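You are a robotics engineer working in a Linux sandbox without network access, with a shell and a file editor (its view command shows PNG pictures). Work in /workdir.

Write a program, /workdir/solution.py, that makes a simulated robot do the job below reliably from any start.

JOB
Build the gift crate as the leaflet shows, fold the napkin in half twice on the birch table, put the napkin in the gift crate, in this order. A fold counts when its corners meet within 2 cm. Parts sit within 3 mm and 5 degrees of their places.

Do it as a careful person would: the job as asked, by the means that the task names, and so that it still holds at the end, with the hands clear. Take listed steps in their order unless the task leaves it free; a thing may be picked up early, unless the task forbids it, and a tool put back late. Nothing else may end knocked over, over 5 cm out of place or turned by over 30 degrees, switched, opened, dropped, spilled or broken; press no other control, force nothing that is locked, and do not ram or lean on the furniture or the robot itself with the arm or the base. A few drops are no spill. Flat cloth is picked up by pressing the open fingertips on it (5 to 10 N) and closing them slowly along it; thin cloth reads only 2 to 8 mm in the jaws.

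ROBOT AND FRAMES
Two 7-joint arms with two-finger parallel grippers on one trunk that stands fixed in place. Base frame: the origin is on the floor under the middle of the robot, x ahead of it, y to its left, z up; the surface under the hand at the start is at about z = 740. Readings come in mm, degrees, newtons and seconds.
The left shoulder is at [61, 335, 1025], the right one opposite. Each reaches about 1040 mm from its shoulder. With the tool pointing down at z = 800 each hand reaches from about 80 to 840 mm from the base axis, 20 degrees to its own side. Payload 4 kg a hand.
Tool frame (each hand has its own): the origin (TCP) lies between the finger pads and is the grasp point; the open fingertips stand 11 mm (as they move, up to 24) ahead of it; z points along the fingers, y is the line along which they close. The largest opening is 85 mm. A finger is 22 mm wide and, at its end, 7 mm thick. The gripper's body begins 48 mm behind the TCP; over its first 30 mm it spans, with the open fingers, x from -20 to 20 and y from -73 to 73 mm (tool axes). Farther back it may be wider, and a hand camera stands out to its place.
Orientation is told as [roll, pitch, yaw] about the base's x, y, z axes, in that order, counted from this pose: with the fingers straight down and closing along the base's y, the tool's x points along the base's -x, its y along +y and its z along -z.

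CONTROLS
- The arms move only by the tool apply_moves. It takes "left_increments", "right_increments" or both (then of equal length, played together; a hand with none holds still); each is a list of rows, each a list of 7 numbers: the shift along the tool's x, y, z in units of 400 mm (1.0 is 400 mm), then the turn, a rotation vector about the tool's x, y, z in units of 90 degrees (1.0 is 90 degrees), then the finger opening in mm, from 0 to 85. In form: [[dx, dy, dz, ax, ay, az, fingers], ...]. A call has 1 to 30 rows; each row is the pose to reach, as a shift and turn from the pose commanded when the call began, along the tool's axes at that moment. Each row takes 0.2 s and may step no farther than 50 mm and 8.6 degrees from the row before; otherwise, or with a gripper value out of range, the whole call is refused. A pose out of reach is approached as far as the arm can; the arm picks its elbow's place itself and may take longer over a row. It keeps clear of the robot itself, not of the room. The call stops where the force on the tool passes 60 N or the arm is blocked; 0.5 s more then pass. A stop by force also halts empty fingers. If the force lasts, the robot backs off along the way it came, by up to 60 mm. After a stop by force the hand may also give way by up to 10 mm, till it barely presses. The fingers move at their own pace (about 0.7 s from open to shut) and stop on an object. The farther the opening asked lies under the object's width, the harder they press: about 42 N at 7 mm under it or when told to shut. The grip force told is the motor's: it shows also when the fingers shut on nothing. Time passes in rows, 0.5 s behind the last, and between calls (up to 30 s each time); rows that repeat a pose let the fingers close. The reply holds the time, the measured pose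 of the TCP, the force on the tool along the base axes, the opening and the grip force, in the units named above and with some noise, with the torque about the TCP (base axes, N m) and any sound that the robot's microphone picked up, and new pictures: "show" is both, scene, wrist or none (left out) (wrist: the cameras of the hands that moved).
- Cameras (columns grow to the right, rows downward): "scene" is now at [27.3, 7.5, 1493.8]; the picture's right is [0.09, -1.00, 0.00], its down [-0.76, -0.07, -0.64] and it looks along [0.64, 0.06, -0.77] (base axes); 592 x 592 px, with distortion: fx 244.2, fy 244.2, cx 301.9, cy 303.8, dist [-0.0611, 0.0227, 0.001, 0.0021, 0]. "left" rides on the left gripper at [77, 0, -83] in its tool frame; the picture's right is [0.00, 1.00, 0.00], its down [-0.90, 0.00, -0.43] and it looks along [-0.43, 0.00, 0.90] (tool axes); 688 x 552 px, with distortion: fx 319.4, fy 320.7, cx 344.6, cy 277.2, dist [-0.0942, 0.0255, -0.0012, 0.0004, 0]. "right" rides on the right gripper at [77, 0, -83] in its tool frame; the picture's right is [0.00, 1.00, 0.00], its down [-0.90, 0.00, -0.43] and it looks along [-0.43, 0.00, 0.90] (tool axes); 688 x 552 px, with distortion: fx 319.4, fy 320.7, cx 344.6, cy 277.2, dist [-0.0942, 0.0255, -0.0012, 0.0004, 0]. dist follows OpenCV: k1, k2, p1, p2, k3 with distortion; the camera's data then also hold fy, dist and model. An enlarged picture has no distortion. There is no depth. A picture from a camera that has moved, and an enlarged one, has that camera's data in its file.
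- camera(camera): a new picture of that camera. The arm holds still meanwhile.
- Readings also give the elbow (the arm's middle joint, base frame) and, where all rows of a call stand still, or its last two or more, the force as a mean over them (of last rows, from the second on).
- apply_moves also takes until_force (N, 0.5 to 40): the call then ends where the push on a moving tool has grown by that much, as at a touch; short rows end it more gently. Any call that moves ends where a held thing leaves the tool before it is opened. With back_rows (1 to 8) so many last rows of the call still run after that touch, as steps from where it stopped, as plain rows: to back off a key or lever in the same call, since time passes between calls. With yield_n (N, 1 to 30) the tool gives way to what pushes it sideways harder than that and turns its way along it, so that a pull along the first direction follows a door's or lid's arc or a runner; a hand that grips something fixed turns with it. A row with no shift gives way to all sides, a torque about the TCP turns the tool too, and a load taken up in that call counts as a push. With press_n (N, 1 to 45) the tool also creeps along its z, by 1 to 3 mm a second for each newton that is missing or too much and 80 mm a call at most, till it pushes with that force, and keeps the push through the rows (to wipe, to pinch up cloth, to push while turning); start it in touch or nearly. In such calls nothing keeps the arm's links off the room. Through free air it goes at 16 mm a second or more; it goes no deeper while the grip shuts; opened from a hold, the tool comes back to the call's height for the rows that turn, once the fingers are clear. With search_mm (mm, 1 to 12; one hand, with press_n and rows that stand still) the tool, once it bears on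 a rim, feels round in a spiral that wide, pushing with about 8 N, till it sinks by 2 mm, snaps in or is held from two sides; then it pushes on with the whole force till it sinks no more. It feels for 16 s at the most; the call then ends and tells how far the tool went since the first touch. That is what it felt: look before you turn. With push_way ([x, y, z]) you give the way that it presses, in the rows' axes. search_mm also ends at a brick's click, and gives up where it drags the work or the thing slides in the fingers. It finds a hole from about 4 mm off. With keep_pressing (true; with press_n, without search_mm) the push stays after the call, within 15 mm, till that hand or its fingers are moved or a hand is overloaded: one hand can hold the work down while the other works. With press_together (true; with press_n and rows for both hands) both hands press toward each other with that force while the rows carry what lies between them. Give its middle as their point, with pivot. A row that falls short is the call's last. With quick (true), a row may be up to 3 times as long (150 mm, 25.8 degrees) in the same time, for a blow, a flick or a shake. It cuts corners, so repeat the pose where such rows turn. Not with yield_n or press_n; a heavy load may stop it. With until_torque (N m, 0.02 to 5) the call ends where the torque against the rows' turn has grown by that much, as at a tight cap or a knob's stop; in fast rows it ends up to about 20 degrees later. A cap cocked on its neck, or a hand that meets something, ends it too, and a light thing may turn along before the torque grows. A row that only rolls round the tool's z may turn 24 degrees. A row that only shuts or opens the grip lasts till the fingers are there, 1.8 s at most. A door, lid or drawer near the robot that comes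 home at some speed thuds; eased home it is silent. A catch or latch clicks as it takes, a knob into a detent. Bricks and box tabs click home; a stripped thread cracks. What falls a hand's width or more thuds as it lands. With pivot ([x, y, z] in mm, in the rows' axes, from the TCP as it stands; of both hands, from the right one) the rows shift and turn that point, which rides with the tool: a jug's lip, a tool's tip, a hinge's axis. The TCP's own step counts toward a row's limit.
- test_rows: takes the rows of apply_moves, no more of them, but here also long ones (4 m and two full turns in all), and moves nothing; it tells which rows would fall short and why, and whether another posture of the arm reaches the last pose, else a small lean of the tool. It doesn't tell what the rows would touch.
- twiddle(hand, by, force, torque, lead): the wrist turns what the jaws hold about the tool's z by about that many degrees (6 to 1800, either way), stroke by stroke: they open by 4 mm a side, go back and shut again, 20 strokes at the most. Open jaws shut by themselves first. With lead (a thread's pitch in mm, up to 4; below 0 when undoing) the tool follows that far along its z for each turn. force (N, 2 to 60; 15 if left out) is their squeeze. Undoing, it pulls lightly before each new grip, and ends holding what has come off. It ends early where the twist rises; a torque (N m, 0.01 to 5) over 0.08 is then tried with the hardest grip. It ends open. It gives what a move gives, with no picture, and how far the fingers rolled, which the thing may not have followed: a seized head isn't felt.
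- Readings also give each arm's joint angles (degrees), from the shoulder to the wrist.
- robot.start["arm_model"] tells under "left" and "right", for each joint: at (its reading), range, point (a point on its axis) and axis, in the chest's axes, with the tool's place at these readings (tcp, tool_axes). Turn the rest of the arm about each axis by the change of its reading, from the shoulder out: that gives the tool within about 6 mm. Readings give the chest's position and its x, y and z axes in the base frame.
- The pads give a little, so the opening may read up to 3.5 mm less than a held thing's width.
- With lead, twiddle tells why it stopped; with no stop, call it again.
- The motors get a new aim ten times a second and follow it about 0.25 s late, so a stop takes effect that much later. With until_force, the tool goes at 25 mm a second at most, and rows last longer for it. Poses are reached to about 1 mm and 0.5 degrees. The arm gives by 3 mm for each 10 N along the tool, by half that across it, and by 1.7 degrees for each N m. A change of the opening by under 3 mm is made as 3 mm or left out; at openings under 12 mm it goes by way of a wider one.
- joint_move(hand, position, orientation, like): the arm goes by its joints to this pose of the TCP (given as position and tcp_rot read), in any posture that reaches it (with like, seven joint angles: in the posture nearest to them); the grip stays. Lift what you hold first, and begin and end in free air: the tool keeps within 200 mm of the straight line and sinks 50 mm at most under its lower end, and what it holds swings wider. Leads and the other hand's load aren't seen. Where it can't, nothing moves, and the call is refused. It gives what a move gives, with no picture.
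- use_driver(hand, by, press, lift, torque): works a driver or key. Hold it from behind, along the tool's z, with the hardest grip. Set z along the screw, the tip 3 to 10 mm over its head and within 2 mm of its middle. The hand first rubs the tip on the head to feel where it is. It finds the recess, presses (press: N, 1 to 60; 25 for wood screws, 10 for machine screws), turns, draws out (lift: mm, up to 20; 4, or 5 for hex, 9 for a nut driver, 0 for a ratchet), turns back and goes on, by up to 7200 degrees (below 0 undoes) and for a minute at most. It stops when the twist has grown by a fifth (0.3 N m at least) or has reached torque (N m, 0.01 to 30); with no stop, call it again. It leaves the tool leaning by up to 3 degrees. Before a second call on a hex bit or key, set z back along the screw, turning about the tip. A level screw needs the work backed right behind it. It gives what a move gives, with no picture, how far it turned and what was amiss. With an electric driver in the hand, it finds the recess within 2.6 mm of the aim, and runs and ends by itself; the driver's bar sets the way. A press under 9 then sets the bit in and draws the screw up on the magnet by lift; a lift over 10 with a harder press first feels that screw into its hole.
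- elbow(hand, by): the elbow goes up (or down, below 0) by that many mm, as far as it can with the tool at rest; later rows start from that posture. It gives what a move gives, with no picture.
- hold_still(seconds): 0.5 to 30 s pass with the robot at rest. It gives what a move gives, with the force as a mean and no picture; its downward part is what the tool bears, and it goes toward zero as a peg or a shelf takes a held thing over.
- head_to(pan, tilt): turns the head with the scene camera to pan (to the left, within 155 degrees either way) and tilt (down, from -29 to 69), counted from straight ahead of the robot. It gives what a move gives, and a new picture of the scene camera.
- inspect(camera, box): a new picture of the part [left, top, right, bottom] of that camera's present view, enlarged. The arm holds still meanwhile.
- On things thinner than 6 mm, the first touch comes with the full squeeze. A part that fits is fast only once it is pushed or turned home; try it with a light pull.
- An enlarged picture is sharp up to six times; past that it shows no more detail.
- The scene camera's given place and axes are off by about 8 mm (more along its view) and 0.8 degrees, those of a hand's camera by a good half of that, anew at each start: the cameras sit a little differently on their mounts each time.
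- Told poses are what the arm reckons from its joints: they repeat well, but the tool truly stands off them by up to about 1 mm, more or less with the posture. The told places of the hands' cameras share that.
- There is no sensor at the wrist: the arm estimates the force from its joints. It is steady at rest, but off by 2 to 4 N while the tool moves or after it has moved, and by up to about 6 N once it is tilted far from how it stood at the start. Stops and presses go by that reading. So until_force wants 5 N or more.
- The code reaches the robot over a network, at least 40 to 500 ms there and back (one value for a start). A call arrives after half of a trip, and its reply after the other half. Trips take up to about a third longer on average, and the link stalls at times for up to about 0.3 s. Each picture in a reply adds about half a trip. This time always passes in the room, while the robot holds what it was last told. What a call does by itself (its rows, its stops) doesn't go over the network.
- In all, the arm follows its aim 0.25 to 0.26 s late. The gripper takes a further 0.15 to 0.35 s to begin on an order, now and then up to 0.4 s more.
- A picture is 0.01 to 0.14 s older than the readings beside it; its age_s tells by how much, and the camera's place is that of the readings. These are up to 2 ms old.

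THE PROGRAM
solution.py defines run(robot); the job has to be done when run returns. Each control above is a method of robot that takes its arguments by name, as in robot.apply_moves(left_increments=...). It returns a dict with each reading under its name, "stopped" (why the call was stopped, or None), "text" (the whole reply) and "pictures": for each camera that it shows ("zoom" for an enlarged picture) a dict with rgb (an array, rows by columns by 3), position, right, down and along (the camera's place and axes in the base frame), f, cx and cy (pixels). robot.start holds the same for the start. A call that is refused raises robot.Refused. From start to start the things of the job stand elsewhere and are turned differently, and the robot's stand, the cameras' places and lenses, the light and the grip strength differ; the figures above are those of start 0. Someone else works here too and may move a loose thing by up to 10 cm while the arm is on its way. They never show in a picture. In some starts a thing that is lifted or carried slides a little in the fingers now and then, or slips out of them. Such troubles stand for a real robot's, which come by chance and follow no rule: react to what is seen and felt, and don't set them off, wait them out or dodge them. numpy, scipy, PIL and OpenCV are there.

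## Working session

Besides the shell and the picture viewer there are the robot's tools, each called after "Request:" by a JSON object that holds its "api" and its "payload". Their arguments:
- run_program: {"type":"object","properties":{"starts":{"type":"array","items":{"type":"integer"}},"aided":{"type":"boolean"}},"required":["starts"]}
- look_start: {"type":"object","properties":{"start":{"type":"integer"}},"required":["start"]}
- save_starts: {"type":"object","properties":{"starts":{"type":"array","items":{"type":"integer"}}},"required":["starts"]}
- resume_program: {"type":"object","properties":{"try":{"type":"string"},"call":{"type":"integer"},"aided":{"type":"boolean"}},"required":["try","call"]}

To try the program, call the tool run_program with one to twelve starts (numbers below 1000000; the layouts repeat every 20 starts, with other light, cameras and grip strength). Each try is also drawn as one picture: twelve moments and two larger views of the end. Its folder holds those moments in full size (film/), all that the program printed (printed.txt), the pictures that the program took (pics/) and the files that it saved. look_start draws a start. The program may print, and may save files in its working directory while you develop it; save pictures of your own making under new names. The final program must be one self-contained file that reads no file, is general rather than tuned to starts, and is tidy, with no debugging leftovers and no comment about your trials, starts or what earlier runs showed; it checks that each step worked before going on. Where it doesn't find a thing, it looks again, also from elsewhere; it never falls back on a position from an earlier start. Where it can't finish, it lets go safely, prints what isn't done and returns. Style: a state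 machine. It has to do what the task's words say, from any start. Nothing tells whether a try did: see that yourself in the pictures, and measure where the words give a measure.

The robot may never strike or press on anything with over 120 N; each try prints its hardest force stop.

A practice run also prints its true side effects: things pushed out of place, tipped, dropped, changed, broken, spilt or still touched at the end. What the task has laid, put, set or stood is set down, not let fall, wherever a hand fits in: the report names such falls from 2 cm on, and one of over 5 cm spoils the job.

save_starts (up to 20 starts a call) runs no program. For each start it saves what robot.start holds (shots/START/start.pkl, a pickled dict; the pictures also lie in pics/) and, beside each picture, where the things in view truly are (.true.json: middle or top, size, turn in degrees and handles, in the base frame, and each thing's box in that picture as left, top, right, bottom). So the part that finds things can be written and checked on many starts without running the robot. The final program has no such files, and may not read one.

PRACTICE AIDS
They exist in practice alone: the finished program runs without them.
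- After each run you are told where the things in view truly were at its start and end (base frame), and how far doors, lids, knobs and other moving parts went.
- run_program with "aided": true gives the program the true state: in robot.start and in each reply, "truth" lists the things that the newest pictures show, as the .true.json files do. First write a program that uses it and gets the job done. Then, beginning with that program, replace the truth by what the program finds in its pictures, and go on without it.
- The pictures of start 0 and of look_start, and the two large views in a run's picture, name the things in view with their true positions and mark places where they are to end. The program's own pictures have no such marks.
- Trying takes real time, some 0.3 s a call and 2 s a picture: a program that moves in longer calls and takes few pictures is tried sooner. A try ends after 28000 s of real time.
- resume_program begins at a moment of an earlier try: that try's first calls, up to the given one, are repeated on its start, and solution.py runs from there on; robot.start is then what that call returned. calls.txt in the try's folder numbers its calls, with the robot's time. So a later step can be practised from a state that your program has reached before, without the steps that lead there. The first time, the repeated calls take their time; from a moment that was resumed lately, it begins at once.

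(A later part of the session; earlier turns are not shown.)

View /workdir/v/a.png

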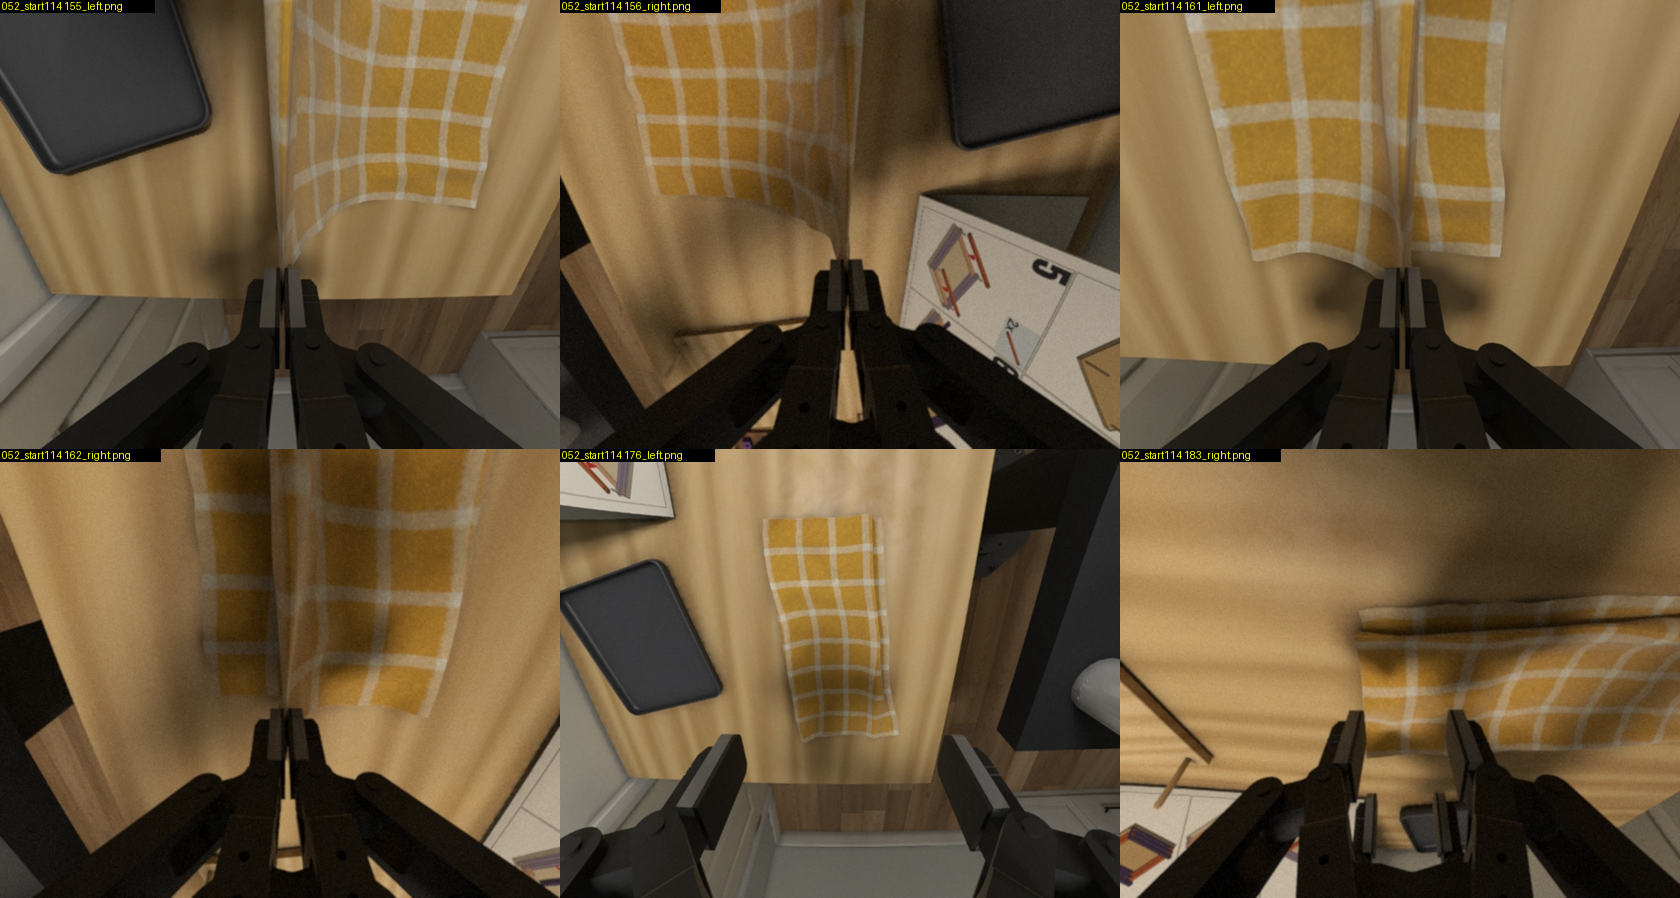

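```bash
cd /workdir; bash dev/rl 44 | head -16; for r in 37 38 39 40 41 42 43; do bash dev/rl $r | grep -E "^(##|half laid|near|landed|opened|pressed|FOLDED)" | head -7; done
```

```text
## runs/044_start114
touch [[363.1,417.3,741.5],[360.4,122.1,741.2]]
pinch [[386,417,741],[382,123,741]] 2.1 2.1 T[[505,355,746],[514,130,743],[382,113,740],[386,426,740]] d03=139 d12=133 all=323
taut 298.9263741278893 [2.1,2.1] [[1.3,-3,-0.8],[0.3,0.3,0.1]]
hang T[[506,391,767],[476,113,761],[473,96,1054],[472,414,1053]] d03=289 d12=294 all=419 [[ 473,405,1055],[ 473,108,1055]]
wiped T[[347,419,743],[347,108,741],[552,96,888],[552,413,888]] d03=251 d12=253 all=409
hang T[[567,413,757],[559,109,756],[565,96,1048],[564,413,1050]] d03=293 d12=292 all=430
half laid T[[520,419,744],[517,106,741],[313,96,889],[314,415,888]] d03=251 d12=252 all=410
near T[[522,420,744],[514,106,741],[448,102,787],[447,420,787]] d03=86 d12=81 all=329 [[448,411,788],[448,113,788]]
landed T[[527,420,744],[517,107,741],[492,102,742],[491,420,743]] d03=36 d12=26 all=320 [[492,412,744],[492,114,743]]
opened T[[530,420,743],[517,106,741],[503,100,754],[503,416,759]] d03=32 d12=20 all=321
pressed T[[530,420,740],[517,106,740],[518,101,741],[521,418,741]] d03=9 d12=5 all=319 [[529,411,742],[528,114,742]]
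FOLDED T[[530,421,743],[517,107,741],[513,101,752],[515,418,755]] d03=19 d12=13 all=321
survey 44736 [444.73 253.98 742] T[[530,421,743],[517,107,741],[513,101,752],[515,418,755]] d03=19 d12=13 all=321
end [513. 107. 746.5] [365.04 135.52 746.5 ]
touch [[500.3,112.5,742.1],[377.9,116.2,743.9]]
## runs/037_start114
## runs/038_start114
## runs/039_start114
half laid T[[377,413,743],[387,102,741],[598,99,865],[598,409,864]] d03=252 d12=245 all=403
near T[[372,414,743],[392,103,741],[460,104,787],[450,413,787]] d03=90 d12=82 all=325 [[451,408,788],[460,113,788]]
landed T[[360,416,743],[392,104,741],[420,104,744],[400,412,743]] d03=40 d12=28 all=318 [[400,407,744],[419,113,744]]
FOLDED T[[357,416,743],[392,104,741],[398,99,745],[393,406,743]] d03=37 d12=9 all=320
## runs/040_start101
half laid T[[275,509,746],[279,196,745],[500,183,865],[500,502,864]] d03=254 d12=252 all=414
near T[[271,511,746],[287,196,745],[352,193,789],[347,510,789]] d03=87 d12=79 all=331 [[347,501,790],[352,206,788]]
landed T[[255,510,746],[286,197,745],[315,195,744],[300,513,744]] d03=45 d12=29 all=321 [[300,503,744],[314,208,744]]
FOLDED T[[229,504,745],[290,195,742],[311,195,741],[263,504,746]] d03=34 d12=21 all=320
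## runs/041_start114
half laid T[[515,336,756],[519,111,741],[347,97,875],[347,412,875]] d03=219 d12=218 all=372
near T[[501,333,763],[534,106,741],[446,66,787],[446,381,787]] d03=77 d12=107 all=315 [[447,373,788],[447,76,788]]
landed T[[510,337,741],[548,106,741],[490,61,743],[491,376,743]] d03=43 d12=73 all=315 [[491,367,744],[491,71,744]]
FOLDED T[[510,336,741],[550,106,741],[509,65,758],[507,372,760]] d03=41 d12=60 all=307
near T[[504,318,741],[524,279,785],[499,254,771],[507,354,761]] d03=41 d12=38 all=101 [[475,276,788],[376,270,789]]
landed T[[502,318,741],[512,300,764],[498,280,750],[509,352,761]] d03=40 d12=28 all=74 [[474,306,746],[373,301,747]]
## runs/042_start114
## runs/043_start114
```

```bash
cd /workdir; grep -l "left the tool" runs/*/log.txt | while read f; do echo "$f: $(grep -c 'left the tool' $f) after: $(grep -B30 -m1 'left the tool' $f | grep -E '^(-|==) ' | tail -2 | tr '\n' ' ')"; done; ls runs | sed 's/_start/ /' | awk '{a[$1]=a[$1]" "$2} END{for(k in a) if(split(a[k],b," ")>1) print k,a[k]}' | sort
```

```text
runs/010_start0/log.txt: 1 after: - take_slat - aim_slat 
runs/012_start66/log.txt: 2 after: - inspect_slat - take_slat 
runs/029_start101/log.txt: 3 after: - draw_out - spread 
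006  0 12 3
007  10 21 25 32 36 38
009  10 12 18 25 36
011  41 44 46 48 50 53 55 56
012  48 53 55 64 66 79
028  101 104 105 109 114 117
029  101 105 114 117
031  101 105 114 117
```

```bash
cd /workdir; for r in 010_start0 012_start66; do echo "## $r"; grep -E "^(==|INTERR|- (regrip|survey|recover))" runs/$r/log.txt | cut -c1-170 | tr '\n' ';' | sed 's/of 10 slats are in place//g'; echo; done; tail -22 runs/029_start101/log.txt | cut -c1-260; for d in runs/01[12]_* runs/00[679]_*; do echo -n "$d: "; grep '^held' $d/log.txt | awk '{gsub(/[][]/," "); printf "%d,", $2}'; echo; done | cut -c1-170
```

```text
## 010_start0
== 1  66.9;== 2  98.9;== 3  131.2;== 4  163.7;== 5  191.8;== 6  224.0;== 7  257.6;INTERRUPTED stopped in row 15 (right hand): the held thing left the tool; the commanded pose is now the measured one t=278.4 right p=[ 482.5 -263.4  851.8] rot=[0.2, -0.8;- recover;- survey;== 8  311.6;== 9  343.3;- survey;== 10  400.2;
## 012_start66
== 1  78.2;== 2  114.6;== 3  153.0;INTERRUPTED stopped in row 3 (right hand): the held thing left the tool; the commanded pose is now the measured one t=169.5 right p=[ 495.9 -452.7  799.3] rot=[0.1, 0.4, ;- recover;- survey;INTERRUPTED stopped in row 6 (right hand): the held thing left the tool; the commanded pose is now the measured one t=193.9 right p=[ 473.9 -388.1  852.9] rot=[0.3, 0.2, ;- recover;- survey;== 4  233.5;== 5  270.6;== 6  304.0;== 7  336.6;== 8  376.1;== 9  417.4;- regrip_slat;== 10  540.3;
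pegs [ 1.94  3.21  1.52  0.09 -0.38 -0.26  0.26  1.7  -0.04 -0.02] 0.28450388881258215
pegs [ 2.13  3.22  1.54  0.1  -0.43 -0.29  0.21  1.65 -0.02 -0.03] 0.29574254841359315
mount L [ 2.13  3.22  1.54  0.1  -0.43 -0.29] 0.29877637326717377
cast [ 0.05 -0.11]
edges 205.0 688.784099192596 343.53666611283336
- free_corner
tray [615.77 460.09 755.74] -12.0 0.6859846489770076 corner [-77.02  84.53   6.  ] T[[556, 567, 745], [519, 389, 756], [669, 353, 745], [712, 530, 745]] d03=160 d12=155 all=242
snatch 2.0
- draw_out
corner [517.   395.78 755.74] T[[464, 622, 741], [509, 387, 756], [678, 357, 745], [712, 530, 745]] d03=265 d12=172 all=341
touch [array([543.11, 428.96, 745.3 ])]
pinch [2.8] T[[463, 623, 746], [523, 409, 754], [678, 356, 745], [710, 529, 745]] d03=264 d12=164 all=343
- spread
survey 67761 [448.5  364.53 741.74] T[[289, 494, 752], [315, 244, 741], [580, 248, 742], [593, 498, 745]] d03=304 d12=265 all=381
corners [array([299.  , 484.78, 741.74]), array([314.  , 259.78, 741.74])] 3.814074834290352
touch [array([319.78, 474.81, 741.52]), array([333.52, 272.1 , 741.92])]
pinch [6.8, 2.5] T[[309, 500, 749], [322, 246, 745], [573, 238, 742], [585, 505, 745]] d03=276 d12=251 all=372
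INTERRUPTED stopped in row 4 (left hand): the held thing left the tool; the commanded pose is now the measured one
- recover
t=147.0 left p=[319.8 475.6 808.1] rot=[-0.2, -0.1, 93.8] F=[-1.4, -0.6, -2.2] w=0.0 q=[-24, 24, 7, 133, -7, 23, 123] stop=stopped in row 4 (left hand): the held thing left the tool; the commanded pose is now the 
t=147.0 right p=[333.7 272.1 805.2] rot=[0.0, 0.0, -86.1] F=[-0.4, 1.1, -0.5] w=2.5 q=[57, 64, -24, 49, 23, 71, 18] stop=stopped in row 4 (left hand): the held thing left the tool; the commanded pose is now the 
TROUBLE stopped
runs/011_start41: 0,0,0,0,0,0,0,0,0,0,0,0,0,0,0,0,0,0,0,0,0,0,0,
runs/011_start44: 0,0,0,0,0,0,0,0,0,0,0,0,0,0,0,0,0,0,0,0,0,0,0,0,0,0,
runs/011_start46: 0,0,0,0,0,0,0,0,0,0,0,0,0,0,0,0,0,0,0,0,0,
runs/011_start48: 0,0,0,0,0,0,0,0,0,0,0,0,0,0,0,0,0,
runs/011_start50: 0,0,0,0,0,0,0,0,0,0,0,0,0,0,0,0,0,0,0,0,
runs/011_start53: 0,0,0,0,0,0,0,0,0,0,0,0,0,0,
runs/011_start55: 0,0,0,0,
runs/011_start56: 0,0,0,0,0,0,0,0,0,0,0,0,0,0,0,0,0,0,0,0,
runs/012_start48: -18,-18,-18,-18,-17,-16,-16,-16,-17,-17,-18,-17,-17,-16,-17,-17,-17,-18,-18,-18,
runs/012_start53: -18,-18,-18,-17,-15,-16,-16,-16,-18,-18,-18,-18,-17,-17,-17,-17,-18,-18,-18,-18,
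runs/012_start55: -18,-17,-18,-17,-16,-16,-16,-16,-18,-18,-17,-17,-16,-16,-15,-16,-18,-18,-19,-19,
runs/012_start64: -18,-18,-17,-17,-17,-17,-16,-16,-17,-18,-17,-18,-17,-16,-18,-17,-34,-35,-18,-18,
runs/012_start66: -17,-17,-16,-17,-17,-17,-19,-18,-17,-17,-17,-17,-18,-18,-18,-18,-18,-18,-110,-17,-18,
runs/012_start79: -18,-18,-29,-29,-17,-17,-18,-18,-18,-18,-18,-18,-19,-18,-18,-18,-18,-18,-28,-28,
runs/006_start0: 
runs/006_start12: 
runs/006_start3: 
runs/007_start10: 
runs/007_start21: 
runs/007_start25: 
runs/007_start32: 
runs/007_start36: 
runs/007_start38: 
runs/009_start10: 
runs/009_start12: 
runs/009_start18: 
runs/009_start25: 
runs/009_start36: grep: runs/006_start0/log.txt: No such file or directory
grep: runs/006_start12/log.txt: No such file or directory
grep: runs/006_start3/log.txt: No such file or directory
grep: runs/007_start25/log.txt: No such file or directory
```

```bash
cd /workdir; cat dev/e18.py; cat dev/off.py; grep -n "PEG_HEIGHT =\|BASE_HEIGHT\b.*=\|^[A-Z_, ]* = " src/b_slats.py src/c_crate.py; sed -n '/^class Crate/,/^def /p' src/c_crate.py; sed -n '/^class Stand/,/^def /p' src/c_crate.py
```

```text
def run(robot):
    work = Work(robot); L,R=work.left,work.right; work.built=0
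    b = Builder(work, None)
    L.rise(1060); L.go((np.array([400, 420, 1080.0]), tool_axes(40)))
    R.rise(1060); R.take_posture(np.array([450, -380, 1060.0]), -90)
    b.get_to_know()
    drive(work,Folder(work).get_to_know)
import json,glob,os,pickle,sys,time
import numpy as np
from PIL import Image
def loadpic(png):
    d=json.load(open(png[:-4]+'.json')); d['rgb']=np.array(Image.open(png).convert('RGB')); return d
def pics(run,kind='*'): return sorted(glob.glob(f'runs/{run}/pics/*_{kind}.png'))
def truth(s): return json.load(open(f'shots/{s%20}/pics/000_scene.true.json'))['things']
for f in sorted(glob.glob('src/*.py')): exec(compile(open(f).read(),f,'exec'))
np.set_printoptions(precision=2,suppress=True,linewidth=200)
def save(name,img):
    img=np.asarray(img)
    if img.dtype!=np.uint8: img=np.clip(img,0,255).astype(np.uint8)
    Image.fromarray(img).save(name)
def tile(ims,cols):
    h=max(i.shape[0] for i in ims); w=max(i.shape[1] for i in ims); rows=(len(ims)+cols-1)//cols
    W=np.zeros((rows*h,cols*w,3),np.uint8)
    for k,i in enumerate(ims):
        if i.ndim==2: i=np.dstack([i]*3)
        W[(k//cols)*h:(k//cols)*h+i.shape[0],(k%cols)*w:(k%cols)*w+i.shape[1]]=np.clip(i,0,255)
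    return W
import re
def run_mount(run):
    for l in open(f'runs/{run}/log.txt'):
        if l.startswith('mount'): return np.array(re.findall(r'-?\d+\.?\d*',l[l.index('['):l.index(']')]),float)
def run_start(run): return int(run.split('start')[1])
def runs_of(*n): return [os.path.basename(d) for k in n for d in sorted(glob.glob(f'runs/{k:03d}_start*'))]
def tslat(t):
    c=np.array(t['centre'])+UP*4.8; return Slat(t['name'].split()[0],[c+heading(t['yaw'])*104*e for e in (-1,1)])
def tcrate(s):
    c=[t for t in truth(s) if t['name']=='gift crate' and 'centre' in t][0]; return Crate(at_height(c['centre'],751),c['yaw']+90)
def tstand(s):
    l=[t for t in truth(s) if t['name']=='crate leaflet'][0]; a=l['yaw']+90
    return Stand(at_height(np.array(l['centre'])-heading(a)*93-heading(a+90)*210,740),a)
def tool_of(v):
    told=np.column_stack([v.picture[k] for k in ("right","down","along")])
    a=np.radians(25.5); C=np.array([[0,1,0],[-np.cos(a),0,-np.sin(a)],[-np.sin(a),0,np.cos(a)]]).T
    axes=told@C.T; return np.array(v.picture['position'])-axes@[77,0,-83],axes
def held_pics(run):
    m=run_mount(run); P=pics(run,'right'); cast=colour_cast(View(loadpic(P[2]),m),tstand(run_start(run))); out=[]
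    for p in P:
        z=json.load(open(p[:-4]+'.json'))['position'][2]
        if 885<z<945:
            v=View(loadpic(p),m,cast); pos,ax=tool_of(v); v.name=p
            for c in ('purple','orange'):
                if paint(v,pos+np.array([[x,y,17] for x in (30,50,70) for y in (-5,5)])@ax.T,c).mean()>0.8: out.append((v,(pos,ax),c))
    return out
def logvec(run,key):
    for l in open(f'runs/{run}/log.txt'):
        if l.startswith(key): return np.array(re.findall(r'-?\d+\.?\d*',l[l.index('['):l.index(']')]),float)
def lviews(run,kind='left'): 
    out=[]
    for p in pics(run,kind):
        v=View(loadpic(p),logvec(run,'mount L'),logvec(run,'cast')); v.name=p; out.append(v)
    return out
def up(img): return img[::-1,::-1]
src/b_slats.py:5:SLAT_LENGTH, SLAT_WIDTH, SLAT_HEIGHT = 235.0, 14.0, 9.0
src/b_slats.py:6:HOLE_RADIUS, HOLE_SPAN = 3.8, 208.0
src/b_slats.py:7:BOARD_HEIGHT = 8.0
src/b_slats.py:8:SPOKES = np.array([heading(angle)[:2] for angle in np.arange(0, 360, 12)])
src/c_crate.py:5:BASE_SIDE, BASE_HEIGHT = 236.0, 11.0
src/c_crate.py:6:PEG_RADIUS, PEG_HEIGHT, PEG_TIP_RADIUS, PEG_TAPER = 2.8, 49.0, 1.4, 4.0
src/c_crate.py:9:LEAFLET = [(colour, layer, side)
src/c_crate.py:155:STAND_WIDTH, STAND_DEPTH, STAND_HEIGHT = 420.0, 193.0, 265.0
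src/c_crate.py:156:UP_FACE = unit([STAND_DEPTH / 2, 0, STAND_HEIGHT])
src/c_crate.py:159:HAND_BALLS = np.array([[0, 0, 0, 25], [0, -43, -62, 23], [0, 43, -62, 23], [77, 0, -95, 30],
class Crate:
    """The crate's base: the middle of its upper face, and its turn (0 when square to the robot)."""

    def __init__(self, middle, yaw):
        self.middle, self.yaw = np.array(middle, float), float(yaw)

    def pegs(self):
        return np.array([self.middle + heading(self.yaw + 45 + 90 * k) * HOLE_SPAN / np.sqrt(2) for k in range(4)])

    def place_of(self, step):
        colour, layer, side = LEAFLET[step]
        middle = self.middle + heading(self.yaw + side) * HOLE_SPAN / 2 + UP * SLAT_HEIGHT * (layer + 1)
        return Slat(colour, [middle + heading(self.yaw + side + 90) * HOLE_SPAN / 2 * end for end in (-1, 1)])

    def covers(self, points, margin=0.0):
        offset = np.asarray(points)[..., :2] - self.middle[:2]
        return np.maximum(*(abs(offset @ heading(self.yaw + a)[:2]) for a in (0, 90))) < BASE_SIDE / 2 + margin


def slid_mean(image, offsets):
class Stand:
    """The leaflet, which stands like a tent: the right end of its front foot, and its turn."""

    def __init__(self, corner, yaw):
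        self.corner, self.axes = np.array(corner, float), turn(UP, yaw)

    def gap_to(self, points):
        x, y, z = np.moveaxis((points - self.corner) @ self.axes, -1, 0)
        out, up = unit([STAND_HEIGHT, STAND_DEPTH / 2])
        face = np.maximum((abs(x - STAND_DEPTH / 2) - STAND_DEPTH / 2) * out + z * up, z - STAND_HEIGHT)
        return np.hypot(np.maximum(face, 0), np.maximum(abs(y - STAND_WIDTH / 2) - STAND_WIDTH / 2, 0))

    def gap_to_hand(self, position, axes, balls=HAND_BALLS):
        return float((self.gap_to(position + balls[:, :3] @ axes.T) - balls[:, 3]).min())

    def in_front(self, position, room=140.0):
        """The nearest point with that much room to the line of the front foot."""
        return position - self.axes[:, 0] * max(0.0, (position - self.corner) @ self.axes[:, 0] + room)


def paper(red, blue):
```

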